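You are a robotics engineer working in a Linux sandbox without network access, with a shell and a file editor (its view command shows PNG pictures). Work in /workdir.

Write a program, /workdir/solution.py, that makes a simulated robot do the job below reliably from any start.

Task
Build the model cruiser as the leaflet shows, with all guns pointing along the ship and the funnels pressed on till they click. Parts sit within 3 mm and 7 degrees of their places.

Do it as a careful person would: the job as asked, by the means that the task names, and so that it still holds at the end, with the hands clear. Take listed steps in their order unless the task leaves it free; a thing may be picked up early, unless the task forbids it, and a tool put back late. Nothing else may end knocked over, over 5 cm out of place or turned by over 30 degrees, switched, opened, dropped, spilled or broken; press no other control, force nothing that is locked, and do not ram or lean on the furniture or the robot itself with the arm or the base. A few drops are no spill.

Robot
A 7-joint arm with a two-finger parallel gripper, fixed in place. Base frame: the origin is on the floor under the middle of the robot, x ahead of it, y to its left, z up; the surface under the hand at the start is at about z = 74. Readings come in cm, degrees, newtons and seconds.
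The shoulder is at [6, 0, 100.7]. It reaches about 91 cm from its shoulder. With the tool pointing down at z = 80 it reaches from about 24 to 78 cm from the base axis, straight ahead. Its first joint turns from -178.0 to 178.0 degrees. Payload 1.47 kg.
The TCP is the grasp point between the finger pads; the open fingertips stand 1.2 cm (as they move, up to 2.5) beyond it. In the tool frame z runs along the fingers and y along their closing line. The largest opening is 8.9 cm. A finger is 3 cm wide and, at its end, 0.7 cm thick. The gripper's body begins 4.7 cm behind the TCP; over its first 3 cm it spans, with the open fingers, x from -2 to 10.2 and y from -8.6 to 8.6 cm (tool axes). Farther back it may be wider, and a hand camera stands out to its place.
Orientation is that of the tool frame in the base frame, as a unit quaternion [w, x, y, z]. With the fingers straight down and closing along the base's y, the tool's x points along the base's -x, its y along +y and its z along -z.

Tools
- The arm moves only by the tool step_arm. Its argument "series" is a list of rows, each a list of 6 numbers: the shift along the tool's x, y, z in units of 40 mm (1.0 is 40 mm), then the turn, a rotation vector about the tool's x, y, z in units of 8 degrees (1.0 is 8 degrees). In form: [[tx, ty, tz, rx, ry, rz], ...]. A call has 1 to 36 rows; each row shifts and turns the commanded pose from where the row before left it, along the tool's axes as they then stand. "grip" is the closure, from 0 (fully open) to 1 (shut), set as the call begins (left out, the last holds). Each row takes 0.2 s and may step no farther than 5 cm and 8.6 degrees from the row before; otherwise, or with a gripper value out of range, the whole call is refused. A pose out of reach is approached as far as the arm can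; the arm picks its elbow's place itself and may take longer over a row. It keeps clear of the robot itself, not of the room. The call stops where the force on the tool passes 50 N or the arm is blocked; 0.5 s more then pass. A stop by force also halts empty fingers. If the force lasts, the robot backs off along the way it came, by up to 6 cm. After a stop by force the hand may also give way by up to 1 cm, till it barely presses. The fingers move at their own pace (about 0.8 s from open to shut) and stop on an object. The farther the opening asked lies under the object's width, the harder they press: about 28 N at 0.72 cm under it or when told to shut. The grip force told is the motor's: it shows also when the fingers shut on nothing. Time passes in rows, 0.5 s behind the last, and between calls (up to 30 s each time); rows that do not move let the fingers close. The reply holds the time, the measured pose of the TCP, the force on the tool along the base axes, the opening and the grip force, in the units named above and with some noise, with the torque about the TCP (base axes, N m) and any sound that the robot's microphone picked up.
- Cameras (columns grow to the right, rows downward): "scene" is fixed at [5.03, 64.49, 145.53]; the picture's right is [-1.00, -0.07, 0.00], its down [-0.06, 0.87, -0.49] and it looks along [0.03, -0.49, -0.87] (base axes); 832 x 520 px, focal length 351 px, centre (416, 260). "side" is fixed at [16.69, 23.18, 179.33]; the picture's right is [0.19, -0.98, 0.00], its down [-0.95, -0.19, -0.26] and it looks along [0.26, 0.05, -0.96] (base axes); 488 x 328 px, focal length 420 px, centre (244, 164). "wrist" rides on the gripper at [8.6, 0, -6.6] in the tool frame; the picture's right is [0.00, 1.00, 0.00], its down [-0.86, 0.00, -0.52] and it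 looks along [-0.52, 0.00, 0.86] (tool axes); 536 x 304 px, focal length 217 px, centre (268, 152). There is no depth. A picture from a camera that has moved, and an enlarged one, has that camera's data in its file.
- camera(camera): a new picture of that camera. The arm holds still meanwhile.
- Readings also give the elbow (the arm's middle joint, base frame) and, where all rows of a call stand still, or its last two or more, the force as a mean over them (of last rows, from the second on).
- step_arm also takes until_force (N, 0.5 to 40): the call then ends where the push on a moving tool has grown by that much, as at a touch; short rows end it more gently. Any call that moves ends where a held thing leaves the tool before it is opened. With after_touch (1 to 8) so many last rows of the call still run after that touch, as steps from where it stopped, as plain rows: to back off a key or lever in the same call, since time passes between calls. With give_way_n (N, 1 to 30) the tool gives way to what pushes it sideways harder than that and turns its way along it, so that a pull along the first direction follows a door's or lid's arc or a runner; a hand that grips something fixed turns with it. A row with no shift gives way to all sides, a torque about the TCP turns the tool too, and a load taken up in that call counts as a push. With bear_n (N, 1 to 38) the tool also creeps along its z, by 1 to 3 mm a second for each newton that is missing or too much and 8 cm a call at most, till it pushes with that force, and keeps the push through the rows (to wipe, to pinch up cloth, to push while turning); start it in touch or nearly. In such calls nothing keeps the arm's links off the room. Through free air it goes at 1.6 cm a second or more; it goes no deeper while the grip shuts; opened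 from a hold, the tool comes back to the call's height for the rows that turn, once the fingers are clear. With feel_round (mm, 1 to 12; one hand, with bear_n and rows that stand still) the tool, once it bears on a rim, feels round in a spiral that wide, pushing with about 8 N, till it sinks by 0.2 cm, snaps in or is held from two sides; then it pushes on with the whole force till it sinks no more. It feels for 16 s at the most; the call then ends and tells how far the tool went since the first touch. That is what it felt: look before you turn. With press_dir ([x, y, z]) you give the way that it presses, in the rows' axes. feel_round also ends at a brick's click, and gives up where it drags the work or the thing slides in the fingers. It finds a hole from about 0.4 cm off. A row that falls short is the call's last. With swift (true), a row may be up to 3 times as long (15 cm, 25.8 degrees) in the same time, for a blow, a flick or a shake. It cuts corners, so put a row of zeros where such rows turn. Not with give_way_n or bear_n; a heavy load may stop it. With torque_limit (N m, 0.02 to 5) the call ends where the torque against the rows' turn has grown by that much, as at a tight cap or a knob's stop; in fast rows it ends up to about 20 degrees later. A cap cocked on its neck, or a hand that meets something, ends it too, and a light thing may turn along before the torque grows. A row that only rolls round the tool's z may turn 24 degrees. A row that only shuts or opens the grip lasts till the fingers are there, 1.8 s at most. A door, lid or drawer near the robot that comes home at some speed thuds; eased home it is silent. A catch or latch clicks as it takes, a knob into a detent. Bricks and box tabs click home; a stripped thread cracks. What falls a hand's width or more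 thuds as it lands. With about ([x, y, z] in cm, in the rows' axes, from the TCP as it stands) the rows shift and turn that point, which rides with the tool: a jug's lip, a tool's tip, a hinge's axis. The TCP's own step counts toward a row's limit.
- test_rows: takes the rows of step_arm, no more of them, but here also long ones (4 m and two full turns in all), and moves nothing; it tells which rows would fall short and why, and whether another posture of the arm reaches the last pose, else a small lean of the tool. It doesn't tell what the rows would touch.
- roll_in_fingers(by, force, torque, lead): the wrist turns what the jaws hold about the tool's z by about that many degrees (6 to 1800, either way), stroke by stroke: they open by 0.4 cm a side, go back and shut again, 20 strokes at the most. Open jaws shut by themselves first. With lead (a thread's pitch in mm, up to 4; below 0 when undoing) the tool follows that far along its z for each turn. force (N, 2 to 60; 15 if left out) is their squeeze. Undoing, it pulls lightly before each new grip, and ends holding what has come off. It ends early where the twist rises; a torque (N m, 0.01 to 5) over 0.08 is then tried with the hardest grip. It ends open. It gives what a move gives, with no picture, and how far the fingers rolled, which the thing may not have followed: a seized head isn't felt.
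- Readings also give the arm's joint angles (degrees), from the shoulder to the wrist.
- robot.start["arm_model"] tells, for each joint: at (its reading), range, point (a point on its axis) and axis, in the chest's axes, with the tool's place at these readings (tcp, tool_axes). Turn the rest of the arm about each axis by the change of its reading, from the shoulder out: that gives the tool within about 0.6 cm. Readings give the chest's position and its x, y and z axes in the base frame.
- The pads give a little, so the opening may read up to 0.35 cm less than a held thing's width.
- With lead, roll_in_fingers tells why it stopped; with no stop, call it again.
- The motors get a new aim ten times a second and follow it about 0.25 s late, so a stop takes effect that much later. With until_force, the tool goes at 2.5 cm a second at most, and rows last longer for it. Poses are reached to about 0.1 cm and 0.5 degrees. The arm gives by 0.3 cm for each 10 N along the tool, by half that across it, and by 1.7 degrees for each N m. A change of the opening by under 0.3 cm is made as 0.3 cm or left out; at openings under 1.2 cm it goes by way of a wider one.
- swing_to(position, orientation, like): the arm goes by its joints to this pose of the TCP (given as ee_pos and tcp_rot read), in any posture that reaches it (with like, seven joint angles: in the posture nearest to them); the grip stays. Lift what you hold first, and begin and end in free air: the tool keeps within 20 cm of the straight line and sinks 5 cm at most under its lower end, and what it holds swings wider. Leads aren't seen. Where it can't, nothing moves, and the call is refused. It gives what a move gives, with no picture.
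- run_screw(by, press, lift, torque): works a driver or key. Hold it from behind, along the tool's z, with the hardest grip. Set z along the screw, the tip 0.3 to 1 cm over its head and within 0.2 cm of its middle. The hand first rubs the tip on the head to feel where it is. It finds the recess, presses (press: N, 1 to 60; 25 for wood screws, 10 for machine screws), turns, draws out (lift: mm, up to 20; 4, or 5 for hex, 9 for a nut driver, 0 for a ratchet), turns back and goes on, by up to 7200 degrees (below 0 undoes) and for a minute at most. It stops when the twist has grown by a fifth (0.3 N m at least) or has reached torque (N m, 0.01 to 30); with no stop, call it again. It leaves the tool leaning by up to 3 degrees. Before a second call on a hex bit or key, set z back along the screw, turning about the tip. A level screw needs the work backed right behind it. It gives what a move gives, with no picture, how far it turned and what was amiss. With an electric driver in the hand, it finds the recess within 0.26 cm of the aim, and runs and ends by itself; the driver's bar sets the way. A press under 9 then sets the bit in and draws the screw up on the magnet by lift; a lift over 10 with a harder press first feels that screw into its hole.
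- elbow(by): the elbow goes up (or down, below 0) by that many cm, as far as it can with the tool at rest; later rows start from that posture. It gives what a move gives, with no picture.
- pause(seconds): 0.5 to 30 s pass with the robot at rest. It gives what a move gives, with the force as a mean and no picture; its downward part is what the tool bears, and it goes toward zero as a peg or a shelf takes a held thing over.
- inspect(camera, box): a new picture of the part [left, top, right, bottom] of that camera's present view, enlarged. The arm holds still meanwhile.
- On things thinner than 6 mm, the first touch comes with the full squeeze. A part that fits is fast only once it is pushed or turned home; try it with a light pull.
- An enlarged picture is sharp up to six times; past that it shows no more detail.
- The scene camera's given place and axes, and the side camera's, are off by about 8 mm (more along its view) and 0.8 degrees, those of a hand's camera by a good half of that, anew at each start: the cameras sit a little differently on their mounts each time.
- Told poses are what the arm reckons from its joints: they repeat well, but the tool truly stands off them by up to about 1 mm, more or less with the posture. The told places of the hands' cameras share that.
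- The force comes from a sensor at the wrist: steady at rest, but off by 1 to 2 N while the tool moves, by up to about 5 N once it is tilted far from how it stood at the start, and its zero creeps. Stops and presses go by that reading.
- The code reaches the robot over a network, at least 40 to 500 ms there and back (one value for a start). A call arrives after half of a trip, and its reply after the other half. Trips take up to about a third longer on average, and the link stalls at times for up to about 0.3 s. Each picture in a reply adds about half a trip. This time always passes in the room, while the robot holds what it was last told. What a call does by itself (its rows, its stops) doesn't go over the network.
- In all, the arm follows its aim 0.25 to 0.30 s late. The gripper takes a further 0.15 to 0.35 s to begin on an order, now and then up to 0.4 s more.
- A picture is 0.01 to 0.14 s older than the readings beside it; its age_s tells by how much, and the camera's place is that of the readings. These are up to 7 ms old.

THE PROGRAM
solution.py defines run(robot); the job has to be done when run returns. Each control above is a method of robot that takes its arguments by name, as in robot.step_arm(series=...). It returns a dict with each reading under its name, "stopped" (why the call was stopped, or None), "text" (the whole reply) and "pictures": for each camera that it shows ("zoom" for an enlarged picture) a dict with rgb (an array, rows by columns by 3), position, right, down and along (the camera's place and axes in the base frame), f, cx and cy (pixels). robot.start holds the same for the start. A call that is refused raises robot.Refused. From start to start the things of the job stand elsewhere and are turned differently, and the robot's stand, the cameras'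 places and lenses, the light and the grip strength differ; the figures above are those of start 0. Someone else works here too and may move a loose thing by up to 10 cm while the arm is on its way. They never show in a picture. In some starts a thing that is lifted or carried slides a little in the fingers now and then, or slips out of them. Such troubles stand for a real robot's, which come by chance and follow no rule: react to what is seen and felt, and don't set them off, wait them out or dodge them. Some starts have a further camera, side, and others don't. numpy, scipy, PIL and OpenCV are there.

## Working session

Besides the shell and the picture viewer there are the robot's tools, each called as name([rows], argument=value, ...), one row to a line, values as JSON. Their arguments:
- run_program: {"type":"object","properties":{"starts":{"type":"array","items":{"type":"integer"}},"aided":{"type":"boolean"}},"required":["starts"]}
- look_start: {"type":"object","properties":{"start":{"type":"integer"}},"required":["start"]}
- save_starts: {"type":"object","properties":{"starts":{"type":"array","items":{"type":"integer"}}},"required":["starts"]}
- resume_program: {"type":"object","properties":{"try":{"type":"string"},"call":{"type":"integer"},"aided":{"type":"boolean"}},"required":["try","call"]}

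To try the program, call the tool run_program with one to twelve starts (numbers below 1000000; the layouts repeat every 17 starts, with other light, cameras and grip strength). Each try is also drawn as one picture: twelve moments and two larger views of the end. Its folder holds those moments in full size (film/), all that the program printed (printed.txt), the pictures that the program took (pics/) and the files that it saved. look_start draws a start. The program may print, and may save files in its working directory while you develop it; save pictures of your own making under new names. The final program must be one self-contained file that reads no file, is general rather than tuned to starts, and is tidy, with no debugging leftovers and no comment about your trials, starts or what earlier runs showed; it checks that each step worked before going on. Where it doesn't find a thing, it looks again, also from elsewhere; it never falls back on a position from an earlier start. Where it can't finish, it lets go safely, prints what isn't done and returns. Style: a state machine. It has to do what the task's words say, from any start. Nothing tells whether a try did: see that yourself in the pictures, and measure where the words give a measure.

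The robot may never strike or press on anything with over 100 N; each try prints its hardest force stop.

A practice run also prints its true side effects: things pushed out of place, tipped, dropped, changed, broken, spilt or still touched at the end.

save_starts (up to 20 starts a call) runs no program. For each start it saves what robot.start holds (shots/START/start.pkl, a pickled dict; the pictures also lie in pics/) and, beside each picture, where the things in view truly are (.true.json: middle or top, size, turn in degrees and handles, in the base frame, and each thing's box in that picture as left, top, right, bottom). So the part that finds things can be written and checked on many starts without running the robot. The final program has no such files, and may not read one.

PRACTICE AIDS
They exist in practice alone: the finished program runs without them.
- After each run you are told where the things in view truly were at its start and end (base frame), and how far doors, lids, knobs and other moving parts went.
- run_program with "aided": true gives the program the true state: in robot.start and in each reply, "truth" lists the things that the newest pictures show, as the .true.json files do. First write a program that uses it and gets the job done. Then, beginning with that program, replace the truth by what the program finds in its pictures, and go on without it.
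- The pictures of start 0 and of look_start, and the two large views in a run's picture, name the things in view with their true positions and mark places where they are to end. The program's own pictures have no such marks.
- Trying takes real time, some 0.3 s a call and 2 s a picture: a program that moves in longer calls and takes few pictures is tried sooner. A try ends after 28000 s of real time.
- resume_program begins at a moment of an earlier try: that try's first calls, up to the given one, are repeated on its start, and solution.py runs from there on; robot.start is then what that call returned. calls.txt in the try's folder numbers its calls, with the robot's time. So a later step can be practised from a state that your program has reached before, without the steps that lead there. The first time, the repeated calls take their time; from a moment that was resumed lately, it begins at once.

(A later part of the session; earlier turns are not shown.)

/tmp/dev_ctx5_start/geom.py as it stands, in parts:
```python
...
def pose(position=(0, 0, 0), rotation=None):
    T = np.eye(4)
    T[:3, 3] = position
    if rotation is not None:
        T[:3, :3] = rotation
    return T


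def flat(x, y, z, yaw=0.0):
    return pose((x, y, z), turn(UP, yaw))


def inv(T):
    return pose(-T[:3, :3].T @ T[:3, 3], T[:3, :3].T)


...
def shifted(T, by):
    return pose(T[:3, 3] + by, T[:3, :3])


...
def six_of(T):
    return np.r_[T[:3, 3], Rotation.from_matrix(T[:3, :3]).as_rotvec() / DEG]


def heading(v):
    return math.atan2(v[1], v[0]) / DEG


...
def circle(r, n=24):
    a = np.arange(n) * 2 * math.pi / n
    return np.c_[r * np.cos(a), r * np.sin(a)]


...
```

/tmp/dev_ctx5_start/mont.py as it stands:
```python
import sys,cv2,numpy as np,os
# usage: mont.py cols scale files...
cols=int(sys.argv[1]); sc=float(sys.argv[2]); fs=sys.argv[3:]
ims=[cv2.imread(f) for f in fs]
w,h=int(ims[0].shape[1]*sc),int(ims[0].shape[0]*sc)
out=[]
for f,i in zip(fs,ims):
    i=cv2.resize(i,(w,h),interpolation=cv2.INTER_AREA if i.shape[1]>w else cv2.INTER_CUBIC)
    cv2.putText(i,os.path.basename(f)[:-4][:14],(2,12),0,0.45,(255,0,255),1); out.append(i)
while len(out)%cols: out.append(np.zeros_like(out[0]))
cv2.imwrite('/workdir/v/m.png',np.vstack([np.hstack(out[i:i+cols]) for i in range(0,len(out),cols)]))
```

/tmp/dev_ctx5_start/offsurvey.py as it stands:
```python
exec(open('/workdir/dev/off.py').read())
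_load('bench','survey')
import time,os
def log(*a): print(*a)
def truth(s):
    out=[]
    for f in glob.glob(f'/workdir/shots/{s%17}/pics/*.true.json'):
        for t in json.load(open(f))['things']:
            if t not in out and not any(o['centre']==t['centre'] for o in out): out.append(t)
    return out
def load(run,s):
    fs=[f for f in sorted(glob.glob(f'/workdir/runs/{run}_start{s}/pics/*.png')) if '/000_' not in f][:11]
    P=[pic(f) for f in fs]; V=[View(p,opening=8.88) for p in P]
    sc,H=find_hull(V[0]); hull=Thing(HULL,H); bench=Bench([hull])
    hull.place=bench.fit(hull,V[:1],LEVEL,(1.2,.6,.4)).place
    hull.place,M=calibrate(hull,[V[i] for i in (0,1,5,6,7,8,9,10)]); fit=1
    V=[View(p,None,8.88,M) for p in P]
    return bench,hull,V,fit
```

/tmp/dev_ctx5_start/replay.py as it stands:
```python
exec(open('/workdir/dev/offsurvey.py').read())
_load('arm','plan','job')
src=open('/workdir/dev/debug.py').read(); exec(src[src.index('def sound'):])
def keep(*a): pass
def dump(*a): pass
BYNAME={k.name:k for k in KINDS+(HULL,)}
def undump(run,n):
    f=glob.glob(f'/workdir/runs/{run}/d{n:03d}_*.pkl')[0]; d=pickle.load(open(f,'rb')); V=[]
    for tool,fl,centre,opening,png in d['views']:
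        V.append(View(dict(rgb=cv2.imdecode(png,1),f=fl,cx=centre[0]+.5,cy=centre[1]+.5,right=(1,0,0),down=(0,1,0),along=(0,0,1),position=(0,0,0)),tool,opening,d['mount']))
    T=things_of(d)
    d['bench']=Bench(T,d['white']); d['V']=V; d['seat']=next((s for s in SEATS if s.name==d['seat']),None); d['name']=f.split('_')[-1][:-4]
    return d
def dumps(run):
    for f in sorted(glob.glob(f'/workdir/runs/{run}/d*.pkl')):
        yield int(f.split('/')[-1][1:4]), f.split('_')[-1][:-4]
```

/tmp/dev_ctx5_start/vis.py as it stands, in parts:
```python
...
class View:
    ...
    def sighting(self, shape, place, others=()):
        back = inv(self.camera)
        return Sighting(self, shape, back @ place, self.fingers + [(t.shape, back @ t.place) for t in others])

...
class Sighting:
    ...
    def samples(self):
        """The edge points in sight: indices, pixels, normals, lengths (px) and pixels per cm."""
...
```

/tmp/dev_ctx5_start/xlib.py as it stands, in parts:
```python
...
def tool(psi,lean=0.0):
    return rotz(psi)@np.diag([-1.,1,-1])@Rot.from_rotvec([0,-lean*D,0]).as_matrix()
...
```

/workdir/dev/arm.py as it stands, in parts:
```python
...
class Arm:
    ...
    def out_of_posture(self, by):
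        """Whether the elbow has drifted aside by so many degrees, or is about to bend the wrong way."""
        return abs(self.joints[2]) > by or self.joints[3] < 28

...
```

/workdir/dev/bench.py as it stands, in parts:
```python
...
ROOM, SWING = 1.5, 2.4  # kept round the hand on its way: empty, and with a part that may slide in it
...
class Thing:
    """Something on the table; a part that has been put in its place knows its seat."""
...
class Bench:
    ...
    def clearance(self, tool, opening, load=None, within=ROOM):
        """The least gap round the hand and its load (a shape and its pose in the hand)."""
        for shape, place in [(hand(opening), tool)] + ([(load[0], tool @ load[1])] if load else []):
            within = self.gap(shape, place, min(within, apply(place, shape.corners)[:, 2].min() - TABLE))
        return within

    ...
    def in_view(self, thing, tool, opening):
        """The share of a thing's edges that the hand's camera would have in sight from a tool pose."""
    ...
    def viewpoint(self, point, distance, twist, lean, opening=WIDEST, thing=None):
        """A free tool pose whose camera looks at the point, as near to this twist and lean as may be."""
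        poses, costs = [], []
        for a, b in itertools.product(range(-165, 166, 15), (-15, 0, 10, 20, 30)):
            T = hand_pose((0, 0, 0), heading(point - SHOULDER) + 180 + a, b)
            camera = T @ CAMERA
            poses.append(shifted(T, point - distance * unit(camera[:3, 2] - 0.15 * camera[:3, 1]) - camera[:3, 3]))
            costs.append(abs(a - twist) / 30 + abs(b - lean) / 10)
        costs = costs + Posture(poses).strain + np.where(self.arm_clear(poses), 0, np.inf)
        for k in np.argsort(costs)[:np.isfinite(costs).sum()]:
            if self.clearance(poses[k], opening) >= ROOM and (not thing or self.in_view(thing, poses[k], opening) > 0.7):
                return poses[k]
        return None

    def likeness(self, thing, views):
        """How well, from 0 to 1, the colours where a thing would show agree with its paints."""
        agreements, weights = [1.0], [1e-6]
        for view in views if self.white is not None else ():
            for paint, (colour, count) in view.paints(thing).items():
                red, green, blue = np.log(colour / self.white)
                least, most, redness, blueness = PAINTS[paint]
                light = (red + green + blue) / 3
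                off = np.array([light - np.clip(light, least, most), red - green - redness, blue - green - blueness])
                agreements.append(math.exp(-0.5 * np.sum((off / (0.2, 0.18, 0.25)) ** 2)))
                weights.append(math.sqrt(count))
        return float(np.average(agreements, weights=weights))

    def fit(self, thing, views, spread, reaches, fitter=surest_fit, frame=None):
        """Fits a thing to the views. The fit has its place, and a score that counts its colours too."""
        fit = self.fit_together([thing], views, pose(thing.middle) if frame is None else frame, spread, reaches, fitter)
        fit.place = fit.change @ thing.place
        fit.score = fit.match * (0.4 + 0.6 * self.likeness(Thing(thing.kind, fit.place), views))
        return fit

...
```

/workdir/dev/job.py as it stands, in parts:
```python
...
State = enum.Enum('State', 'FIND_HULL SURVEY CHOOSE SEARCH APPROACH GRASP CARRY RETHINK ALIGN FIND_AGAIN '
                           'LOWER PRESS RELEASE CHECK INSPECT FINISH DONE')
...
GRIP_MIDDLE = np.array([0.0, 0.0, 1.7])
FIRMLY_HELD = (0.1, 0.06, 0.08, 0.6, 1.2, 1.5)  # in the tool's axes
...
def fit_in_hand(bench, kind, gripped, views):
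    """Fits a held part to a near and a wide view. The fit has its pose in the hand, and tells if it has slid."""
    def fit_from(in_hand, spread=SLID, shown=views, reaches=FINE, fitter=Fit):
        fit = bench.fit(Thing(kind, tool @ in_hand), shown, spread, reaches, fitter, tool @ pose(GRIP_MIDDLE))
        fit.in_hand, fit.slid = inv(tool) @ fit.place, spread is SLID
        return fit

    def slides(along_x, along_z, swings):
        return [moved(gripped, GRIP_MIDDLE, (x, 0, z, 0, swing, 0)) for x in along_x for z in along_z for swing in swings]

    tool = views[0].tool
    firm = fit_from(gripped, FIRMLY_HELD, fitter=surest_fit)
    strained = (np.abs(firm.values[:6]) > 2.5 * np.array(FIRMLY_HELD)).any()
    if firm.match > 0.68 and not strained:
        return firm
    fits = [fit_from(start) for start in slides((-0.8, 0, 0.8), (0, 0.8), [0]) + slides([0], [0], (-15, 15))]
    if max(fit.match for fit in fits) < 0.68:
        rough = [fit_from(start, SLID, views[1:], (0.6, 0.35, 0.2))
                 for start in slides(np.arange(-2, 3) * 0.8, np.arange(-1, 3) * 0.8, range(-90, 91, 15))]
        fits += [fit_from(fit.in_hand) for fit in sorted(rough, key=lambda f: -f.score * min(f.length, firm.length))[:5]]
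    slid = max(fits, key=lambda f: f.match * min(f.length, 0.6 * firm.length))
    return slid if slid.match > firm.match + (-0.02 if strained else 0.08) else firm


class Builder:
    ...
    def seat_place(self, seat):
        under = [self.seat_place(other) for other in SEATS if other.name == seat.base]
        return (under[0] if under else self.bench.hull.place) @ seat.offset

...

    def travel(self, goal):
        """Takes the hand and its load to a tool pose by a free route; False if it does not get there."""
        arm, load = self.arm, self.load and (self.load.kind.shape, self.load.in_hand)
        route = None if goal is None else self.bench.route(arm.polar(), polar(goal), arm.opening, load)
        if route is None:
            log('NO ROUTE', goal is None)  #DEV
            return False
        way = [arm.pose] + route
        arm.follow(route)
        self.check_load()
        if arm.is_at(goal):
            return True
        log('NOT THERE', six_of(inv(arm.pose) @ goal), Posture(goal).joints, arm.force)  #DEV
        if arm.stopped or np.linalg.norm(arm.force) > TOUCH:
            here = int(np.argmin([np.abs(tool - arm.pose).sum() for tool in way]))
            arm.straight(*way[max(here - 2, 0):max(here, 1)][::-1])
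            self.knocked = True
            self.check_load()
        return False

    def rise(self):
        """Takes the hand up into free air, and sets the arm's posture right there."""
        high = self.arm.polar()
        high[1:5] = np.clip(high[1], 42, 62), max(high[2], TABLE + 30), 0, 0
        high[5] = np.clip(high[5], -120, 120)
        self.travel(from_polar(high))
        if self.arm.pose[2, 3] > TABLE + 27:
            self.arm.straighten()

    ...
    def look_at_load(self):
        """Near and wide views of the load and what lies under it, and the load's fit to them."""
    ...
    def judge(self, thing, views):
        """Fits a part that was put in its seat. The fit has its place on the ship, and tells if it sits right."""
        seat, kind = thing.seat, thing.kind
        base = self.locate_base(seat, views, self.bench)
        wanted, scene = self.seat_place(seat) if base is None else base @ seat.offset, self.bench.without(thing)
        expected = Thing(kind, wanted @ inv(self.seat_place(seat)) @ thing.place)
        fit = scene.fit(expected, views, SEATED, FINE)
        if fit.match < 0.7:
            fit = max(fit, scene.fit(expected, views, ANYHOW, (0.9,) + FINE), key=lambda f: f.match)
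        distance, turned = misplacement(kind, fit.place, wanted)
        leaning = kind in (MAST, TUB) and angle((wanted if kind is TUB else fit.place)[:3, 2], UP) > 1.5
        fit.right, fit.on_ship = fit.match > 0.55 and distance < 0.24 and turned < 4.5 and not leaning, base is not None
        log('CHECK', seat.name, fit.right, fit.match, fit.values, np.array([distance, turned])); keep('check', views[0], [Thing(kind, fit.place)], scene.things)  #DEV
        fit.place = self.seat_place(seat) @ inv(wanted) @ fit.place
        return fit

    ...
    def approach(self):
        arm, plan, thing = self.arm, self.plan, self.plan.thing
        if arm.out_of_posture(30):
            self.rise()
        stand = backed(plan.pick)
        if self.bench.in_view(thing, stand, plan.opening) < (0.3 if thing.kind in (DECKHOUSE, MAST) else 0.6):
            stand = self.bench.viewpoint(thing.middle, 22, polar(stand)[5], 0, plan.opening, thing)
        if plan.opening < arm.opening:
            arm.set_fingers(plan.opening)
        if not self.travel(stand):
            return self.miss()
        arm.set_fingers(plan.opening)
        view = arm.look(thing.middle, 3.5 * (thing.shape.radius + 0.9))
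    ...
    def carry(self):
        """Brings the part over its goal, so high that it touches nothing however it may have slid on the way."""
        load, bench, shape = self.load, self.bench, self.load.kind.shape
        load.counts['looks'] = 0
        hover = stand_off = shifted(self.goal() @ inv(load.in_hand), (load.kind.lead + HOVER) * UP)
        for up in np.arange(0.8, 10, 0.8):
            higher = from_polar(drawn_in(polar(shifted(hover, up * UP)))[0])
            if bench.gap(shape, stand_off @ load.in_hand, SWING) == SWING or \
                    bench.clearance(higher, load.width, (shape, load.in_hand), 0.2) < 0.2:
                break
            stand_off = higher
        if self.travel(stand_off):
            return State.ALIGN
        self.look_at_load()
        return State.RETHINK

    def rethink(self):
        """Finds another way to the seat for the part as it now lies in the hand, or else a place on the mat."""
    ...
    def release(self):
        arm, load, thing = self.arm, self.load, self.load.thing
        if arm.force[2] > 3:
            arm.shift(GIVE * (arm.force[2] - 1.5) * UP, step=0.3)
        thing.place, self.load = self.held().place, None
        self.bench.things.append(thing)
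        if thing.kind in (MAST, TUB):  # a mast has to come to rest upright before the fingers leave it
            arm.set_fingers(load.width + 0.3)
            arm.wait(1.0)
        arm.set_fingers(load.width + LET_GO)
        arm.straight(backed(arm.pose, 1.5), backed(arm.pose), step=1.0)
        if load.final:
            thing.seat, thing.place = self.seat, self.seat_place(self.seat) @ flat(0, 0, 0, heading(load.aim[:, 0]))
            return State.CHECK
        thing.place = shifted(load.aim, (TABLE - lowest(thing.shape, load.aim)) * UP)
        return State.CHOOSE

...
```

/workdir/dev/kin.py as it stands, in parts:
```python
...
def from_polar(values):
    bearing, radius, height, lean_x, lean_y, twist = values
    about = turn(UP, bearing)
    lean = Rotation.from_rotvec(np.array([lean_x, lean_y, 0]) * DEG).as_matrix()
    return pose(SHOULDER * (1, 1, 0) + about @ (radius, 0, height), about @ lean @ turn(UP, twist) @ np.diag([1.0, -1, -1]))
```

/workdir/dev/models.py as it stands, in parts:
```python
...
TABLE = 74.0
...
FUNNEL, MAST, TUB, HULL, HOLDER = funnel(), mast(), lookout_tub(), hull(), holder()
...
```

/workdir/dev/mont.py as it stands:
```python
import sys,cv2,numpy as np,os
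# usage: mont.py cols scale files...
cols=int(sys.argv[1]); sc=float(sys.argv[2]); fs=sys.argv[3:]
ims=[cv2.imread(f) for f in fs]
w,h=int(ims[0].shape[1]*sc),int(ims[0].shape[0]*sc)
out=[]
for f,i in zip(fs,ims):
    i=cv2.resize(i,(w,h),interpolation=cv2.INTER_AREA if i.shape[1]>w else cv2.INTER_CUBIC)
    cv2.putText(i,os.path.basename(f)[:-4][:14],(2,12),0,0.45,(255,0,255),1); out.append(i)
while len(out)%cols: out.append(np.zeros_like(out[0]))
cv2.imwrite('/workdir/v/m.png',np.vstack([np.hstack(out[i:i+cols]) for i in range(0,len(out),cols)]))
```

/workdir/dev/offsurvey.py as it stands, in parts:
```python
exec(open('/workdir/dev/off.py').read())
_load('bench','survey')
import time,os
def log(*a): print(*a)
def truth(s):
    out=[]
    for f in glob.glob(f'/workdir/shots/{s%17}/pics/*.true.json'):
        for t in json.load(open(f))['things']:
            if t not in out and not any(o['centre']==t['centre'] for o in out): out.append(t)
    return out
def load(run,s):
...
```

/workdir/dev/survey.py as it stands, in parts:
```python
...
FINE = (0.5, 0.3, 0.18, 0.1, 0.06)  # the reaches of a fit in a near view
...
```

```bash
cd /workdir; cat > /tmp/t3.py <<'E'
exec(open('/workdir/dev/replay.py').read())
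ims=[]
for n,name in dumps('024_start26'):
    if name!='align': continue
    d=undump('024_start26',n)
    if d['load']['kind']!='funnel': continue
    g=d['load']['gripped']; V=d['V']; tool=V[0].tool
    f=d['bench'].fit(Thing(FUNNEL,tool@g),V,FIRMLY_HELD,FINE,surest_fit,tool@pose(GRIP_MIDDLE)); print(n,f.match,f.length,f.values.round(2))
    f2=fit_in_hand(d['bench'],FUNNEL,g,V); print('  ',f2.match,f2.length,six_of(shifted(f2.in_hand,-GRIP_MIDDLE)@inv(shifted(g,-GRIP_MIDDLE))).round(2))
    for F in (f,f2):
        v=V[0]; im=(255*(v.raw[:,:,::-1]/255.)**.6).astype('u1').copy()
        for u,w in v.sighting(FUNNEL.shape,F.place).samples()[1]: cv2.circle(im,(int(round(u)),int(round(w))),1,(255,0,255),-1)
        ims.append(im)
cv2.imwrite('/workdir/v/m.png',np.vstack([np.hstack(ims[i:i+2]) for i in (0,4)]))
E
python3 /tmp/t3.py
```

```text
1 0.5696077547561595 34.007744911691404 [-0.07  0.04  0.26 -0.15  1.03 -0.33 -0.01]
   0.8017876170905747 36.32028033170293 [ 0.08  0.02  0.17 -0.04  0.69  0.28]
2 0.8590600105192158 37.14573544223966 [-0.01 -0.01 -0.05  0.03 -1.06  0.17  0.01]
   0.8590600105192158 37.14573544223966 [-0.01 -0.01 -0.05  0.03 -1.06  0.17]
4 0.6641003905955688 42.72731148687487 [ 0.03  0.02 -0.1  -0.06  1.   -0.33 -0.03]
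   0.8675000365530855 43.15972893241768 [ 0.06  0.02  0.02 -0.07 -1.04 -0.31]
5 0.8314316089637113 44.21608104151797 [-0.    0.01  0.   -0.04 -0.01 -0.1   0.  ]
   0.8314316089637113 44.21608104151797 [-0.    0.01  0.   -0.04 -0.01 -0.1 ]
```

View /workdir/v/m.png

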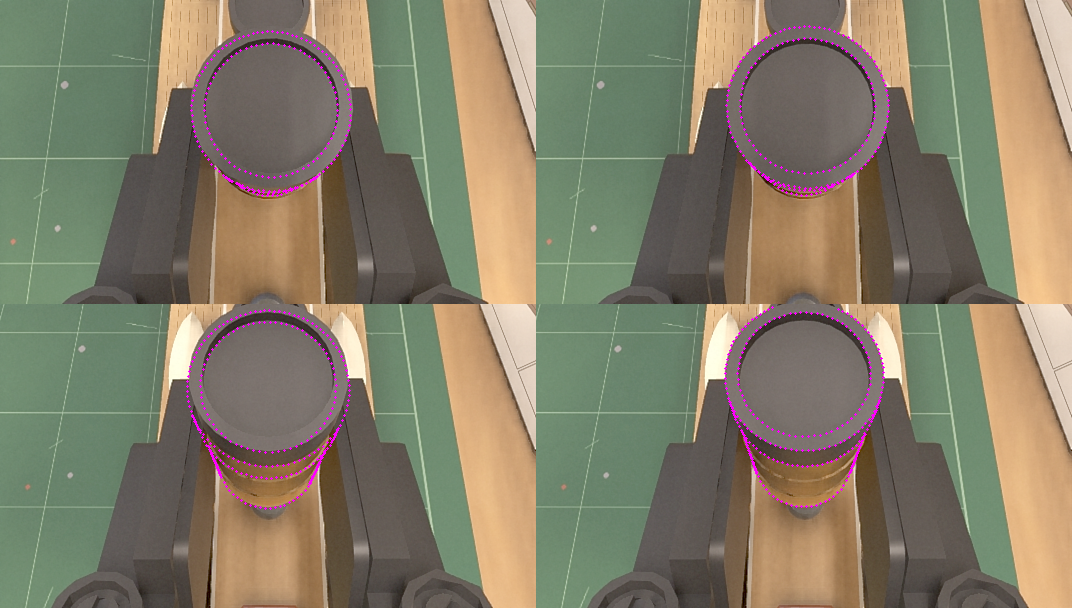

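```bash
cd /workdir; cat > dev/ed.py <<'E'
def sub(f,a,b):
    t=open('/workdir/dev/'+f).read(); assert t.count(a)>=1,(f,a); open('/workdir/dev/'+f,'w').write(t.replace(a,b,1))
def between(f,a,b,new):
    s=open('/workdir/dev/'+f).read(); i=s.index(a); j=s.index(b,i) if b else len(s)
    open('/workdir/dev/'+f,'w').write(s[:i]+new+s[j:])
E
python3 - <<'E'
exec(open('/workdir/dev/ed.py').read())
J='job.py'
sub(J,"if firm.match > 0.68 and not strained:","if firm.match > 0.8 and not strained:")
sub(J,"if max(fit.match for fit in fits) < 0.68:","if max(fit.match for fit in fits + [firm]) < 0.68:")
sub(J,"thing.seat, thing.place = self.seat, self.seat_place(self.seat) @ flat(0, 0, 0, heading(load.aim[:, 0]))","thing.seat, thing.place = self.seat, self.seat_place(self.seat)")
sub(J,"        expected = Thing(kind, wanted @ inv(self.seat_place(seat)) @ thing.place)\n","        expected = Thing(kind, wanted)\n")
sub(J,'''    def travel(self, goal):
        """Takes the hand and its load to a tool pose by a free route; False if it does not get there."""
''','''    def travel(self, goal):
        """Takes the hand and its load to a tool pose; False if it does not get there."""
        if self.arm.out_of_posture(45 if self.load else 30):
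            self.rise()
        return self.take_route(goal)

    def take_route(self, goal):
''')
sub(J,'''max(high[2], TABLE + 30), 0, 0
        high[5] = np.clip(high[5], -120, 120)
        self.travel(from_polar(high))
''','''max(high[2], TABLE + (38 if self.load else 32)), 0, 0
        high[5] = np.clip(high[5], -120, 120)
        self.take_route(from_polar(high))
''')
sub(J,'''        if arm.out_of_posture(30):
            self.rise()
        stand''','''        stand''')
sub(J,'''        self.look_at_load()
        return State.RETHINK
''','''        self.look_at_load()
        self.rise()
        return State.RETHINK
''')
between('bench.py','        for k in np.argsort(costs)[:np.isfinite(costs).sum()]:','    def likeness','''        for share, k in itertools.product((0.7, 0.35), np.argsort(costs)[:np.isfinite(costs).sum()]):
            if (not thing or self.in_view(thing, poses[k], opening) > share) and self.clearance(poses[k], opening) >= ROOM:
                return poses[k]
        return None

''')
E
dev/b
```

```text
2051 ../solution.py
```

run_program(starts=[1,27,28,29,30,31,32,33])

```text
start 1: the program ran to its end; ended at 975 s after 565 calls; force stops 0; side effects: none; picture: runs/025_start1/film.png
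truly, at the start (base frame, cm): cruiser hull middle [46.4, 63.5, 78.3], turned -48.0 degrees; small turret middle [25.5, 50.3, 74.7], turned 36.0 degrees; small turret middle [15.9, 52.3, 74.7], turned -85.0 degrees; small turret middle [70.4, 42.5, 74.7], turned 159.0 degrees; small turret middle [67.0, 29.5, 74.7], turned -130.0 degrees; twin turret middle [16.0, 68.4, 74.8], turned -43.0 degrees; lifeboat middle [30.0, 45.5, 74.7], turned -84.0 degrees; twin turret middle [53.3, 37.3, 74.8], turned 102.0 degrees; lifeboat middle [39.2, 41.4, 74.7], turned 128.0 degrees; deckhouse middle [42.1, 51.8, 75.4], turned -36.0 degrees; bridge middle [10.9, 64.6, 75.0], turned -79.0 degrees; wheelhouse middle [21.9, 53.8, 74.9], turned 21.0 degrees; mast middle [59.9, 31.2, 80.5], turned -45.0 degrees; lookout tub middle [18.3, 59.4, 74.6], turned 61.0 degrees; mast middle [63.3, 34.6, 80.5], turned -45.0 degrees; lookout tub middle [22.2, 63.3, 74.6], turned -99.0 degrees
truly, at the end (base frame, cm): cruiser hull middle [46.4, 63.5, 78.3], turned -48.0 degrees; small turret middle [37.9, 68.0, 81.7], turned -47.0 degrees; small turret middle [42.8, 72.4, 81.7], turned -47.0 degrees; small turret middle [55.0, 59.1, 81.7], turned 132.0 degrees; small turret middle [50.1, 54.6, 81.7], turned 133.0 degrees; twin turret middle [33.5, 77.7, 82.2], turned -48.0 degrees; lifeboat middle [48.9, 65.8, 81.7], turned 132.0 degrees; twin turret middle [59.5, 49.3, 82.2], turned 133.0 degrees; lifeboat middle [44.0, 61.2, 81.7], turned -48.0 degrees; deckhouse middle [46.5, 63.5, 82.4], turned -48.0 degrees; bridge middle [40.6, 69.9, 84.2], turned -48.0 degrees; wheelhouse middle [40.7, 69.8, 85.7], turned 132.0 degrees; mast middle [37.6, 73.2, 87.1], turned 57.0 degrees; lookout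 tub middle [37.6, 73.1, 89.8], turned 103.0 degrees; mast middle [55.3, 53.9, 87.1], turned -108.0 degrees; lookout tub middle [55.3, 54.0, 89.8], turned 175.0 degrees
The cruiser is built.

start 27: the program ran to its end; ended at 1127 s after 539 calls; force stops 0; side effects: none; picture: runs/025_start27/film.png
truly, at the start (base frame, cm): cruiser hull middle [49.6, 50.6, 78.3], turned -46.0 degrees; small turret middle [30.3, 56.4, 74.7], turned 111.0 degrees; small turret middle [19.1, 50.2, 74.7], turned -27.0 degrees; small turret middle [81.3, 29.8, 74.7], turned 41.0 degrees; small turret middle [55.1, 16.2, 74.7], turned 74.0 degrees; twin turret middle [22.6, 42.1, 74.8], turned -46.0 degrees; lifeboat middle [44.0, 43.4, 74.7], turned -54.0 degrees; twin turret middle [58.1, 24.1, 74.8], turned 147.0 degrees; lifeboat middle [51.3, 21.7, 74.7], turned 46.0 degrees; deckhouse middle [42.9, 37.8, 75.4], turned -45.0 degrees; bridge middle [16.4, 58.6, 75.0], turned -69.0 degrees; wheelhouse middle [42.9, 29.3, 74.9], turned -154.0 degrees; mast middle [66.1, 16.3, 80.5], turned -22.0 degrees; lookout tub middle [49.0, 13.2, 74.6], turned 3.0 degrees; mast middle [67.9, 20.7, 80.5], turned -22.0 degrees; lookout tub middle [53.2, 60.7, 74.6], turned 127.0 degrees
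truly, at the end (base frame, cm): cruiser hull middle [49.7, 50.6, 78.3], turned -46.0 degrees; small turret middle [53.6, 41.9, 81.7], turned 134.0 degrees; small turret middle [45.8, 59.5, 81.7], turned -46.0 degrees; small turret middle [58.3, 46.4, 81.7], turned 134.0 degrees; small turret middle [41.0, 54.9, 81.7], turned -46.0 degrees; twin turret middle [63.0, 36.8, 82.2], turned 134.0 degrees; lifeboat middle [52.1, 53.0, 81.7], turned -46.0 degrees; twin turret middle [36.3, 64.5, 82.2], turned -46.0 degrees; lifeboat middle [47.2, 48.3, 81.7], turned -46.0 degrees; deckhouse middle [49.7, 50.6, 82.4], turned -46.0 degrees; bridge middle [43.7, 56.9, 84.2], turned -46.0 degrees; wheelhouse middle [43.8, 56.8, 85.7], turned -46.0 degrees; mast middle [58.7, 41.2, 87.1], turned -91.0 degrees; lookout tub middle [40.5, 60.1, 89.8], turned 166.0 degrees; mast middle [40.5, 60.1, 87.1], turned -76.0 degrees; lookout tub middle [53.2, 60.7, 74.6], turned 127.0 degrees
Not done: aft lookout tub

start 28: the program ran to its end; ended at 1300 s after 547 calls; force stops 0; side effects: none; picture: runs/025_start28/film.png
truly, at the start (base frame, cm): cruiser hull middle [47.8, 52.4, 78.3], turned -45.0 degrees; small turret middle [29.8, 36.3, 74.7], turned 53.0 degrees; small turret middle [26.0, 60.7, 74.7], turned -52.0 degrees; small turret middle [52.4, 9.8, 74.7], turned -126.0 degrees; small turret middle [54.2, 32.7, 74.7], turned -19.0 degrees; twin turret middle [37.3, 74.9, 74.8], turned -43.0 degrees; lifeboat middle [37.8, 32.4, 74.7], turned 22.0 degrees; twin turret middle [75.7, 31.7, 74.8], turned 47.0 degrees; lifeboat middle [19.6, 45.4, 74.7], turned -16.0 degrees; deckhouse middle [39.9, 42.1, 75.4], turned -54.0 degrees; bridge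 middle [17.4, 53.2, 75.0], turned -67.0 degrees; wheelhouse middle [29.2, 77.3, 74.9], turned 153.0 degrees; mast middle [53.9, 19.9, 80.5], turned -58.0 degrees; lookout tub middle [44.5, 21.2, 74.6], turned 143.0 degrees; mast middle [58.0, 22.5, 80.5], turned -58.0 degrees; lookout tub middle [21.2, 68.5, 74.6], turned 150.0 degrees
truly, at the end (base frame, cm): cruiser hull middle [47.8, 52.4, 78.3], turned -45.0 degrees; small turret middle [43.7, 61.1, 81.7], turned -45.0 degrees; small turret middle [51.9, 43.6, 81.7], turned 135.0 degrees; small turret middle [39.1, 56.4, 81.7], turned -45.0 degrees; small turret middle [56.5, 48.3, 81.7], turned 135.0 degrees; twin turret middle [37.3, 74.9, 74.8], turned -43.0 degrees; lifeboat middle [50.2, 54.8, 81.7], turned 135.0 degrees; twin turret middle [34.1, 65.9, 82.2], turned -44.0 degrees; lifeboat middle [45.4, 49.9, 81.7], turned -45.0 degrees; deckhouse middle [47.8, 52.4, 82.4], turned -45.0 degrees; bridge middle [41.6, 58.6, 84.2], turned -45.0 degrees; wheelhouse middle [41.7, 58.5, 85.7], turned -45.0 degrees; mast middle [57.0, 43.1, 87.1], turned -90.0 degrees; lookout tub middle [57.0, 43.2, 89.8], turned 56.0 degrees; mast middle [38.5, 61.6, 87.1], turned -135.0 degrees; lookout tub middle [38.5, 61.7, 89.8], turned -164.0 degrees
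Not done: aft twin turret

start 29: the program ran to its end; ended at 370 s after 161 calls; force stops 0; side effects: none; picture: runs/025_start29/film.png
truly, at the start (base frame, cm): cruiser hull middle [54.8, 38.2, 78.3], turned -45.0 degrees; small turret middle [30.6, 50.8, 74.7], turned 133.0 degrees; small turret middle [29.2, 38.9, 74.7], turned 15.0 degrees; small turret middle [80.0, 18.9, 74.7], turned -152.0 degrees; small turret middle [54.5, 10.9, 74.7], turned 132.0 degrees; twin turret middle [46.8, 58.8, 74.8], turned -50.0 degrees; lifeboat middle [56.4, 17.8, 74.7], turned 99.0 degrees; twin turret middle [63.2, 14.4, 74.8], turned 52.0 degrees; lifeboat middle [60.9, -1.6, 74.7], turned 171.0 degrees; deckhouse middle [46.1, 32.1, 75.4], turned 131.0 degrees; bridge middle [20.6, 44.2, 75.0], turned -77.0 degrees; wheelhouse middle [44.5, 15.6, 74.9], turned 107.0 degrees; mast middle [65.4, 5.7, 80.5], turned -41.0 degrees; lookout tub middle [52.6, 5.2, 74.6], turned 63.0 degrees; mast middle [68.5, 9.3, 80.5], turned -41.0 degrees; lookout tub middle [18.3, 36.4, 74.6], turned -164.0 degrees
truly, at the end (base frame, cm): cruiser hull middle [54.8, 38.2, 78.3], turned -45.0 degrees; small turret middle [63.6, 34.2, 81.7], turned 135.0 degrees; small turret middle [50.7, 47.0, 81.7], turned -45.0 degrees; small turret middle [58.9, 29.5, 81.7], turned 135.0 degrees; small turret middle [46.1, 42.3, 81.7], turned -45.0 degrees; twin turret middle [46.8, 58.8, 74.8], turned -50.0 degrees; lifeboat middle [56.4, 17.8, 74.7], turned 99.0 degrees; twin turret middle [63.2, 14.4, 74.8], turned 52.0 degrees; lifeboat middle [52.4, 35.9, 81.7], turned -45.0 degrees; deckhouse middle [46.1, 32.1, 75.4], turned 131.0 degrees; bridge middle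 [20.6, 44.2, 75.0], turned -77.0 degrees; wheelhouse middle [44.5, 15.6, 74.9], turned 107.0 degrees; lookout tub middle [52.6, 5.2, 74.6], turned 63.0 degrees; lookout tub middle [18.3, 36.4, 74.6], turned -164.0 degrees; funnel middle [42.3, 21.4, 75.2], turned 70.0 degrees; funnel middle [62.9, 43.4, 75.2], turned 137.0 degrees
Not done: port lifeboat; starboard lifeboat; fore twin turret; aft twin turret; deckhouse; bridge; wheelhouse; fore funnel; middle funnel; aft funnel; fore mast; aft mast; fore lookout tub; aft lookout tub

start 30: the program ran to its end; ended at 971 s after 512 calls; force stops 0; side effects: none; picture: runs/025_start30/film.png
truly, at the start (base frame, cm): cruiser hull middle [44.2, 48.8, 78.3], turned -45.0 degrees; small turret middle [7.4, 48.9, 74.7], turned -161.0 degrees; small turret middle [19.9, 57.0, 74.7], turned 44.0 degrees; small turret middle [31.2, 36.7, 74.7], turned -90.0 degrees; small turret middle [70.6, 27.9, 74.7], turned -167.0 degrees; twin turret middle [14.7, 46.9, 74.8], turned -132.0 degrees; lifeboat middle [41.5, 64.6, 74.7], turned 172.0 degrees; twin turret middle [53.0, 24.7, 74.8], turned -75.0 degrees; lifeboat middle [33.0, 30.6, 74.7], turned -148.0 degrees; deckhouse middle [34.7, 43.5, 75.4], turned -49.0 degrees; bridge middle [29.8, 76.2, 75.0], turned -151.0 degrees; wheelhouse middle [24.9, 71.6, 74.9], turned 140.0 degrees; mast middle [59.2, 16.6, 80.5], turned -38.0 degrees; lookout tub middle [65.0, 41.1, 74.6], turned 173.0 degrees; mast middle [62.2, 20.4, 80.5], turned -38.0 degrees; lookout tub middle [18.8, 62.6, 74.6], turned -141.0 degrees
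truly, at the end (base frame, cm): cruiser hull middle [44.2, 48.8, 78.3], turned -45.0 degrees; small turret middle [48.3, 40.1, 81.7], turned 135.0 degrees; small turret middle [35.5, 52.9, 81.7], turned -45.0 degrees; small turret middle [53.0, 44.7, 81.7], turned 135.0 degrees; small turret middle [40.2, 57.6, 81.7], turned -45.0 degrees; twin turret middle [57.9, 35.2, 82.2], turned 135.0 degrees; lifeboat middle [46.7, 51.2, 81.7], turned 135.0 degrees; twin turret middle [30.7, 62.4, 82.2], turned -45.0 degrees; lifeboat middle [41.8, 46.4, 81.7], turned -45.0 degrees; deckhouse middle [44.2, 48.8, 82.4], turned -45.0 degrees; bridge middle [38.0, 55.0, 84.2], turned -45.0 degrees; wheelhouse middle [38.2, 54.9, 85.7], turned 135.0 degrees; mast middle [35.0, 58.1, 87.1], turned -90.0 degrees; lookout tub middle [53.6, 39.6, 89.8], turned -52.0 degrees; mast middle [53.5, 39.6, 87.1], turned -160.0 degrees; lookout tub middle [35.0, 58.1, 89.8], turned -3.0 degrees
The cruiser is built.

start 31: the program ran to its end; ended at 771 s after 420 calls; force stops 0; side effects: none; picture: runs/025_start31/film.png
truly, at the start (base frame, cm): cruiser hull middle [51.3, 48.8, 78.3], turned -45.0 degrees; small turret middle [12.4, 53.2, 74.7], turned 100.0 degrees; small turret middle [16.8, 49.6, 74.7], turned 42.0 degrees; small turret middle [60.3, 8.5, 74.7], turned -107.0 degrees; small turret middle [74.8, 18.8, 74.7], turned -98.0 degrees; twin turret middle [24.5, 59.6, 74.8], turned -22.0 degrees; lifeboat middle [34.1, 28.1, 74.7], turned 142.0 degrees; twin turret middle [55.7, 14.9, 74.8], turned 65.0 degrees; lifeboat middle [51.4, 27.9, 74.7], turned 107.0 degrees; deckhouse middle [41.9, 40.6, 75.4], turned -55.0 degrees; bridge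 middle [39.3, 73.8, 75.0], turned -118.0 degrees; wheelhouse middle [41.9, 30.9, 74.9], turned -141.0 degrees; mast middle [63.3, 18.3, 80.5], turned -55.0 degrees; lookout tub middle [53.7, 58.8, 74.6], turned 137.0 degrees; mast middle [67.2, 21.1, 80.5], turned -55.0 degrees; lookout tub middle [30.1, 40.5, 74.6], turned 79.0 degrees
truly, at the end (base frame, cm): cruiser hull middle [51.3, 48.8, 78.3], turned -45.0 degrees; small turret middle [42.6, 52.9, 81.7], turned -45.0 degrees; small turret middle [47.2, 57.6, 81.7], turned -45.0 degrees; small turret middle [55.4, 40.1, 81.7], turned 135.0 degrees; small turret middle [60.0, 44.8, 81.7], turned 135.0 degrees; twin turret middle [37.7, 62.5, 82.2], turned -45.0 degrees; lifeboat middle [53.7, 51.2, 81.7], turned 135.0 degrees; twin turret middle [65.0, 35.2, 82.2], turned 135.0 degrees; lifeboat middle [48.9, 46.4, 81.7], turned 135.0 degrees; deckhouse middle [51.3, 48.9, 82.4], turned -45.0 degrees; bridge middle [39.3, 73.8, 75.0], turned -118.0 degrees; wheelhouse middle [41.9, 30.9, 74.9], turned -141.0 degrees; mast middle [60.6, 39.5, 87.1], turned 45.0 degrees; lookout tub middle [53.7, 58.8, 74.6], turned 137.0 degrees; mast middle [42.0, 58.1, 87.1], turned -16.0 degrees; lookout tub middle [42.0, 58.2, 89.8], turned -15.0 degrees
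Not done: bridge; wheelhouse; aft lookout tub

start 32: the program ran to its end; ended at 991 s after 505 calls; force stops 0; side effects: none; picture: runs/025_start32/film.png
truly, at the start (base frame, cm): cruiser hull middle [50.6, 40.4, 78.3], turned -49.0 degrees; small turret middle [30.2, 63.7, 74.7], turned -59.0 degrees; small turret middle [24.6, 49.6, 74.7], turned -121.0 degrees; small turret middle [35.6, 25.9, 74.7], turned 20.0 degrees; small turret middle [33.4, 21.1, 74.7], turned -45.0 degrees; twin turret middle [23.0, 36.0, 74.8], turned -172.0 degrees; lifeboat middle [13.9, 49.1, 74.7], turned 70.0 degrees; twin turret middle [52.3, 23.4, 74.8], turned 122.0 degrees; lifeboat middle [41.1, 18.8, 74.7], turned -177.0 degrees; deckhouse middle [38.5, 33.1, 75.4], turned -45.0 degrees; bridge middle [8.4, 40.9, 75.0], turned 134.0 degrees; wheelhouse middle [31.8, 29.9, 74.9], turned -127.0 degrees; mast middle [64.6, 7.1, 80.5], turned -19.0 degrees; lookout tub middle [19.7, 28.1, 74.6], turned 106.0 degrees; mast middle [66.2, 11.6, 80.5], turned -19.0 degrees; lookout tub middle [14.5, 37.7, 74.6], turned -22.0 degrees
truly, at the end (base frame, cm): cruiser hull middle [50.6, 40.4, 78.3], turned -49.0 degrees; small turret middle [42.1, 45.1, 81.7], turned -49.0 degrees; small turret middle [47.2, 49.4, 81.7], turned -49.0 degrees; small turret middle [54.1, 31.4, 81.7], turned 131.0 degrees; small turret middle [59.0, 35.8, 81.7], turned 130.0 degrees; twin turret middle [38.0, 55.0, 82.2], turned -49.0 degrees; lifeboat middle [48.1, 38.2, 81.7], turned 131.0 degrees; twin turret middle [63.2, 26.0, 82.2], turned 131.0 degrees; lifeboat middle [53.2, 42.7, 81.7], turned 131.0 degrees; deckhouse middle [50.6, 40.5, 82.4], turned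 -49.0 degrees; bridge middle [44.9, 47.0, 84.2], turned -49.0 degrees; wheelhouse middle [45.0, 46.9, 85.7], turned -48.0 degrees; mast middle [42.0, 50.3, 87.1], turned -139.0 degrees; lookout tub middle [59.2, 30.5, 89.8], turned 161.0 degrees; mast middle [59.2, 30.5, 87.1], turned -94.0 degrees; lookout tub middle [42.0, 50.3, 89.8], turned 40.0 degrees
The cruiser is built.

start 33: the program ran to its end; ended at 1115 s after 495 calls; force stops 0; side effects: none; picture: runs/025_start33/film.png
truly, at the start (base frame, cm): cruiser hull middle [47.8, 52.4, 78.3], turned -45.0 degrees; small turret middle [28.1, 46.8, 74.7], turned 47.0 degrees; small turret middle [15.3, 49.3, 74.7], turned -98.0 degrees; small turret middle [53.3, 15.5, 74.7], turned -62.0 degrees; small turret middle [45.8, 21.1, 74.7], turned 107.0 degrees; twin turret middle [25.4, 57.5, 74.8], turned 28.0 degrees; lifeboat middle [47.1, 66.5, 74.7], turned -85.0 degrees; twin turret middle [76.0, 34.2, 74.8], turned -55.0 degrees; lifeboat middle [30.6, 32.9, 74.7], turned 53.0 degrees; deckhouse middle [38.7, 45.8, 75.4], turned -43.0 degrees; bridge middle [29.9, 40.5, 75.0], turned -158.0 degrees; wheelhouse middle [26.2, 35.5, 74.9], turned 84.0 degrees; mast middle [52.1, 24.3, 80.5], turned -38.0 degrees; lookout tub middle [69.0, 20.0, 74.6], turned -154.0 degrees; mast middle [55.0, 28.1, 80.5], turned -38.0 degrees; lookout tub middle [17.4, 57.6, 74.6], turned 49.0 degrees
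truly, at the end (base frame, cm): cruiser hull middle [47.8, 52.4, 78.3], turned -45.0 degrees; small turret middle [39.0, 56.5, 81.7], turned -45.0 degrees; small turret middle [51.8, 43.7, 81.7], turned 135.0 degrees; small turret middle [43.7, 61.1, 81.7], turned -45.0 degrees; small turret middle [56.5, 48.3, 81.7], turned 135.0 degrees; twin turret middle [34.2, 66.0, 82.2], turned -45.0 degrees; lifeboat middle [47.1, 66.5, 74.7], turned -85.0 degrees; twin turret middle [61.4, 38.7, 82.2], turned 135.0 degrees; lifeboat middle [45.4, 50.0, 81.7], turned 135.0 degrees; deckhouse middle [47.8, 52.4, 82.4], turned -45.0 degrees; bridge middle [41.6, 58.6, 84.2], turned -45.0 degrees; wheelhouse middle [41.7, 58.5, 85.7], turned -45.0 degrees; mast middle [57.0, 43.1, 87.1], turned 90.0 degrees; lookout tub middle [38.5, 61.7, 89.8], turned 133.0 degrees; mast middle [38.5, 61.7, 87.1], turned 60.0 degrees; lookout tub middle [57.0, 43.2, 89.8], turned 136.0 degrees
Not done: starboard lifeboat
```

```bash
cd /workdir; W=150 dev/lg 025 'DROPPED|NO|SLID|WRONG|GIVEN|MISSED|SEARCHED|FOUND|GONE|REFUSED|PLAN.*False'; n=$(grep -n "PLAN lifeboat" runs/025_start29/log.txt | head -1 | cut -d: -f1); tail -n +$n runs/025_start29/log.txt | cut -c1-200 | tail -70
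```

```text
=== /workdir/runs/025_start1
SEARCHED []
PLAN funnel cost 6.0 w 2.4/4.1 lean 0 0 str 59.4 42.5 tw 7 33 tilt 90.0 pad [-2.9  0.   2.4] at [29.35 62.55 75.21] False
NOT THERE [ 0.55 -1.07  0.01  0.11 -0.03 -0.14] [[ 30.71  46.33   0.    22.91  -0.   110.68  60.36]] [0.1 0.  0.3]
NO ROUTE True
NO ROUTE True
NO ROUTE True
NO ROUTE True
NO ROUTE True
NO ROUTE True
=== /workdir/runs/025_start27
SEARCHED []
SEARCHED []
SEARCHED []
GIVEN UP aft lookout tub
=== /workdir/runs/025_start28
SEARCHED []
PLAN wheelhouse cost 4.3 w 2.1/3.8 lean 23 22 str 63.8 42.2 tw 15 -121 tilt 0.0 pad [-0.5 -0.   3.3] at [29.18 77.41 74.85] False
GIVEN UP aft twin turret
PLAN funnel cost 6.4 w 2.4/4.1 lean 0 0 str 44.9 41.3 tw -12 41 tilt 90.0 pad [-3.7 -0.   2.4] at [50.2  26.37 75.28] False
PLAN funnel cost 6.0 w 2.4/4.1 lean 0 0 str 49.7 42.9 tw -10 -50 tilt 90.0 pad [-2.9  0.   2.4] at [27.15 53.   75.21] False
=== /workdir/runs/025_start29
SEARCHED []
SLID lifeboat [  0.69   0.09  -1.92   2.34 118.08  -4.21]
=== /workdir/runs/025_start30
SLID lifeboat [-0.57 -0.06  0.06  0.17 -3.04  0.03]
SLID twin turret [-0.02 -0.07  0.26 -0.23 -1.46  0.02]
SEARCHED []
SLID funnel [ 0.   -0.05  0.26 -0.04  1.65 -0.97]
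PLAN funnel cost 6.0 w 2.4/4.1 lean 0 0 str 47.2 41.4 tw -1 133 tilt 90.0 pad [2.9 0.  2.4] at [18.76 53.42 75.24] False
SLID funnel [ 0.04 -0.06  0.39  0.15  0.55 -0.25]
=== /workdir/runs/025_start31
GIVEN UP bridge
GIVEN UP aft lookout tub
=== /workdir/runs/025_start32
SLID bridge [ 0.04 -0.    0.44  0.02 -0.32 -0.04]
SLID wheelhouse [-0.11 -0.02  0.31  0.01  0.17  0.52]
PLAN funnel cost 6.3 w 2.4/4.1 lean 0 0 str 39.1 38.1 tw -3 107 tilt 90.0 pad [2.9 0.  2.4] at [52.76  2.39 75.24] False
=== /workdir/runs/025_start33
GIVEN UP starboard lifeboat
PLAN twin turret cost 7.1 w 7.1/8.8 lean 23 22 str 61.2 50.7 tw -13 -133 tilt 0.0 pad [-0.6  1.6  2.5] at [75.87 34.32 74.91] False
  20.2 PLAN lifeboat cost 0.3 w 1.6/3.3 lean 0 0 str 47.3 51.7 tw 7 -97 tilt 0.0 pad [0.  0.  2.8] at [60.83 -1.47 74.75] True
  20.2 STATE APPROACH port lifeboat 140
  20.2    . [60.61 -1.51 81.93] w 2.88 0.1 F [0.4 0.2 0.2] j [  7.  25. -10. 109.   6.  46.   4.]  
  20.2    . [60.6  -1.52 81.93] w 3.27 0.0 F [ 0.3 -0.3  0.3] j [  7.  25. -10. 109.   6.  46.   4.]  
  20.3    . [60.6  -1.51 81.94] w 3.27 0.0 F [ 0.6 -0.3  0.3] j [  7.  25. -10. 109.   6.  46.   4.]  
  20.3 SEEN 0.637 0.88 [ 0.04 -0.05 -0.01  0.06  0.05 -0.06  0.01]
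  20.3    kept 18
  20.3 STATE GRASP port lifeboat 144
  20.3    . [60.97 -1.52 79.34] w 3.27 0.1 F [0.3 0.  0.7] j [  7.  29.  -9. 109.   6.  43.   3.]  
  20.3    . [60.86 -1.55 76.79] w 3.27 0.1 F [ 0.3 -0.2  0.5] j [  7.  31.  -9. 110.   7.  40.   3.]  
  20.3    . [60.85 -1.54 76.79] w 1.56 24.8 F [ 0.2 -0.3  0.5] j [  7.  31.  -9. 110.   7.  40.   3.]  
  20.3 GRIP 1.56 1.6 24.8 [ 0.01 -0.02 -0.  ]
  20.3    . [60.83 -1.52 80.36] w 1.56 24.3 F [ 0.3 -0.1  0.3] j [  7.  27. -10. 109.   6.  44.   4.]  
  20.3 STATE CARRY port lifeboat 148
  20.4    . [52.62 35.91 87.51] w 1.56 24.1 F [ 0.5 -0.3  1. ] j [ 22.  29.  18.  95. -10.  58. -91.]  
  20.4 STATE ALIGN port lifeboat 149
  20.4    . [52.61 35.87 87.55] w 1.56 24.3 F [0.5 0.1 0.6] j [ 22.  29.  18.  95. -10.  58. -91.]  
  20.4    dump 14
  20.8 HELD lifeboat 0.722 [ 0.02  0.02  0.06  0.17 -1.45 -0.04 -0.01]
  21.1 SHIP 0.85 [ 0.05 -0.   -0.02 -0.16 -0.01  0.02 -0.  ]
  21.2 BASE 0.926 [-0.01  0.    0.    0.04 -0.   -0.06 -0.01]
  21.2    kept 19
  21.2 ERROR 0.167 [-0.1  -0.13  2.77 -0.08  1.16 -0.04]
  21.2    . [52.48 35.8  84.72] w 1.56 24.5 F [ 0.1 -0.1  0.4] j [ 22.  31.  18.  97. -10.  54. -92.]  
  21.2 STATE ALIGN port lifeboat 153
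  21.2    . [52.48 35.79 84.74] w 1.56 24.7 F [ 0.1 -0.4  0.6] j [ 22.  31.  18.  97. -10.  54. -92.]  
  21.2    dump 15
  25.0 HELD lifeboat 0.752 [ 0.75  0.03 -0.35 -1.25 20.16 -0.62 -0.01]
  25.0 SLID lifeboat [  0.69   0.09  -1.92   2.34 118.08  -4.21]
  25.0 STATE RETHINK port lifeboat 156
  25.1 STATE FINISH port lifeboat 156
  25.1    . [52.49 35.81 83.82] w 1.56 24.4 F [0.6 0.  0.2] j [ 22.  32.  18.  98. -10.  53. -91.] stopped in row 5: the force on the tool changed by as much as was asked; the commanded pose now lies 
  25.1    . [52.49 35.82 83.82] w 2.4 0.1 F [0.7 0.  0. ] j [ 22.  32.  18.  97. -10.  53. -91.]  
  25.1    . [52.56 35.76 88.83] w 2.4 0.1 F [1.  0.3 0.3] j [ 21.  28.  19.  94.  -9.  59. -92.]  
  25.1    . [ 52.62  35.8  106.03] w 2.4 0.1 F [ 0.4 -0.2  0.2] j [ 23.  25.  21.  70.  -8.  86. -93.]  
  25.1    . [ 52.58  35.83 106.04] w 2.4 0.0 F [ 0.3 -0.2  0. ] j [ 36.  24.   2.  70.  -1.  86. -97.]  
```

```bash
cd /workdir
cat dev/off.py; ls runs/025_start33/pics | head -30; python3 dev/mont.py 2 1 $(ls runs/025_start33/pics/*.png | grep -v 000_ | head -8)
```

```text
# offline helpers
import json,glob,sys,pickle
def _load(*names):
    for n in names: exec(compile(open(f'/workdir/dev/{n}.py').read(),n,'exec'),globals())
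_load('head','geom')
np.set_printoptions(precision=3,suppress=True,linewidth=170)
def pic(f):
    c=json.load(open(f[:-3]+'json')); c={k:(np.array(v) if isinstance(v,list) else v) for k,v in c.items()}
    c['rgb']=cv2.imread(f)[:,:,::-1].copy(); c['file']=f; return c
def ortho(R):
    u,_,v=np.linalg.svd(R); return u@v
def campose(c): return pose(c['position'],ortho(np.c_[c['right'],c['down'],c['along']]))
def rect(c,T,mount,xr,yr,s=40,grid=1.0,gamma=0.7):
    a,b=np.meshgrid(np.arange(xr[0],xr[1],1/s),np.arange(yr[1],yr[0],-1/s))
    P=apply(inv(campose(c)@mount)@T,np.stack([a,b,0*a],-1))
    u=c['cx']+c['f']*P[...,0]/P[...,2]-.5; v=c['cy']+c['f']*P[...,1]/P[...,2]-.5
    o=cv2.remap(c['rgb'][:,:,::-1].copy(),u.astype('f4'),v.astype('f4'),cv2.INTER_CUBIC)
    o=(255*(o/255.)**gamma).astype('u1')
    if grid:
        for x in np.arange(np.ceil(xr[0]/grid),xr[1]/grid)*grid:
            for y in np.arange(np.ceil(yr[0]/grid),yr[1]/grid)*grid:
                cv2.circle(o,(int(round((x-xr[0])*s)),int(round((yr[1]-y)*s))),1,(0,0,255) if x*y==0 else (255,0,0),-1)
    return o
_load('models','kin','vis')
def draw(s,k=1,crop=True,gamma=0.7):
    im=(255*(s.view.image[:,:,::-1].clip(0,255)/255.)**gamma).astype('u1'); im=cv2.resize(im,None,fx=k,fy=k,interpolation=cv2.INTER_CUBIC)
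    i,px,*_=s.samples()
    for u,v in (px+.5)*k-.5: 
        if 0<=int(round(v))<im.shape[0] and 0<=int(round(u))<im.shape[1]: cv2.circle(im,(int(round(u*8)),int(round(v*8))),5,(255,0,255),-1,cv2.LINE_AA,3)
    return im
def sheet(ims,cols,name='m'):
    h=max(i.shape[0] for i in ims); w=max(i.shape[1] for i in ims)
    ims=[np.pad(i,((0,h-i.shape[0]),(0,w-i.shape[1]),(0,0))) for i in ims]
    while len(ims)%cols: ims.append(np.zeros_like(ims[0]))
    cv2.imwrite(f'/workdir/v/{name}.png',np.vstack([np.hstack(ims[i:i+cols]) for i in range(0,len(ims),cols)]))
def zooms(run): return [pic(f) for f in sorted(glob.glob(f'/workdir/runs/{run}*/pics/*zoom.png'))]
000_scene.json
000_scene.png
000_side.json
000_side.png
000_wrist.json
000_wrist.png
004_wrist.json
004_wrist.png
008_zoom.json
008_zoom.png
012_zoom.json
012_zoom.png
016_zoom.json
016_zoom.png
020_zoom.json
020_zoom.png
026_zoom.json
026_zoom.png
031_zoom.json
031_zoom.png
035_zoom.json
035_zoom.png
039_zoom.json
039_zoom.png
043_zoom.json
043_zoom.png
047_zoom.json
047_zoom.png
054_zoom.json
054_zoom.png
```

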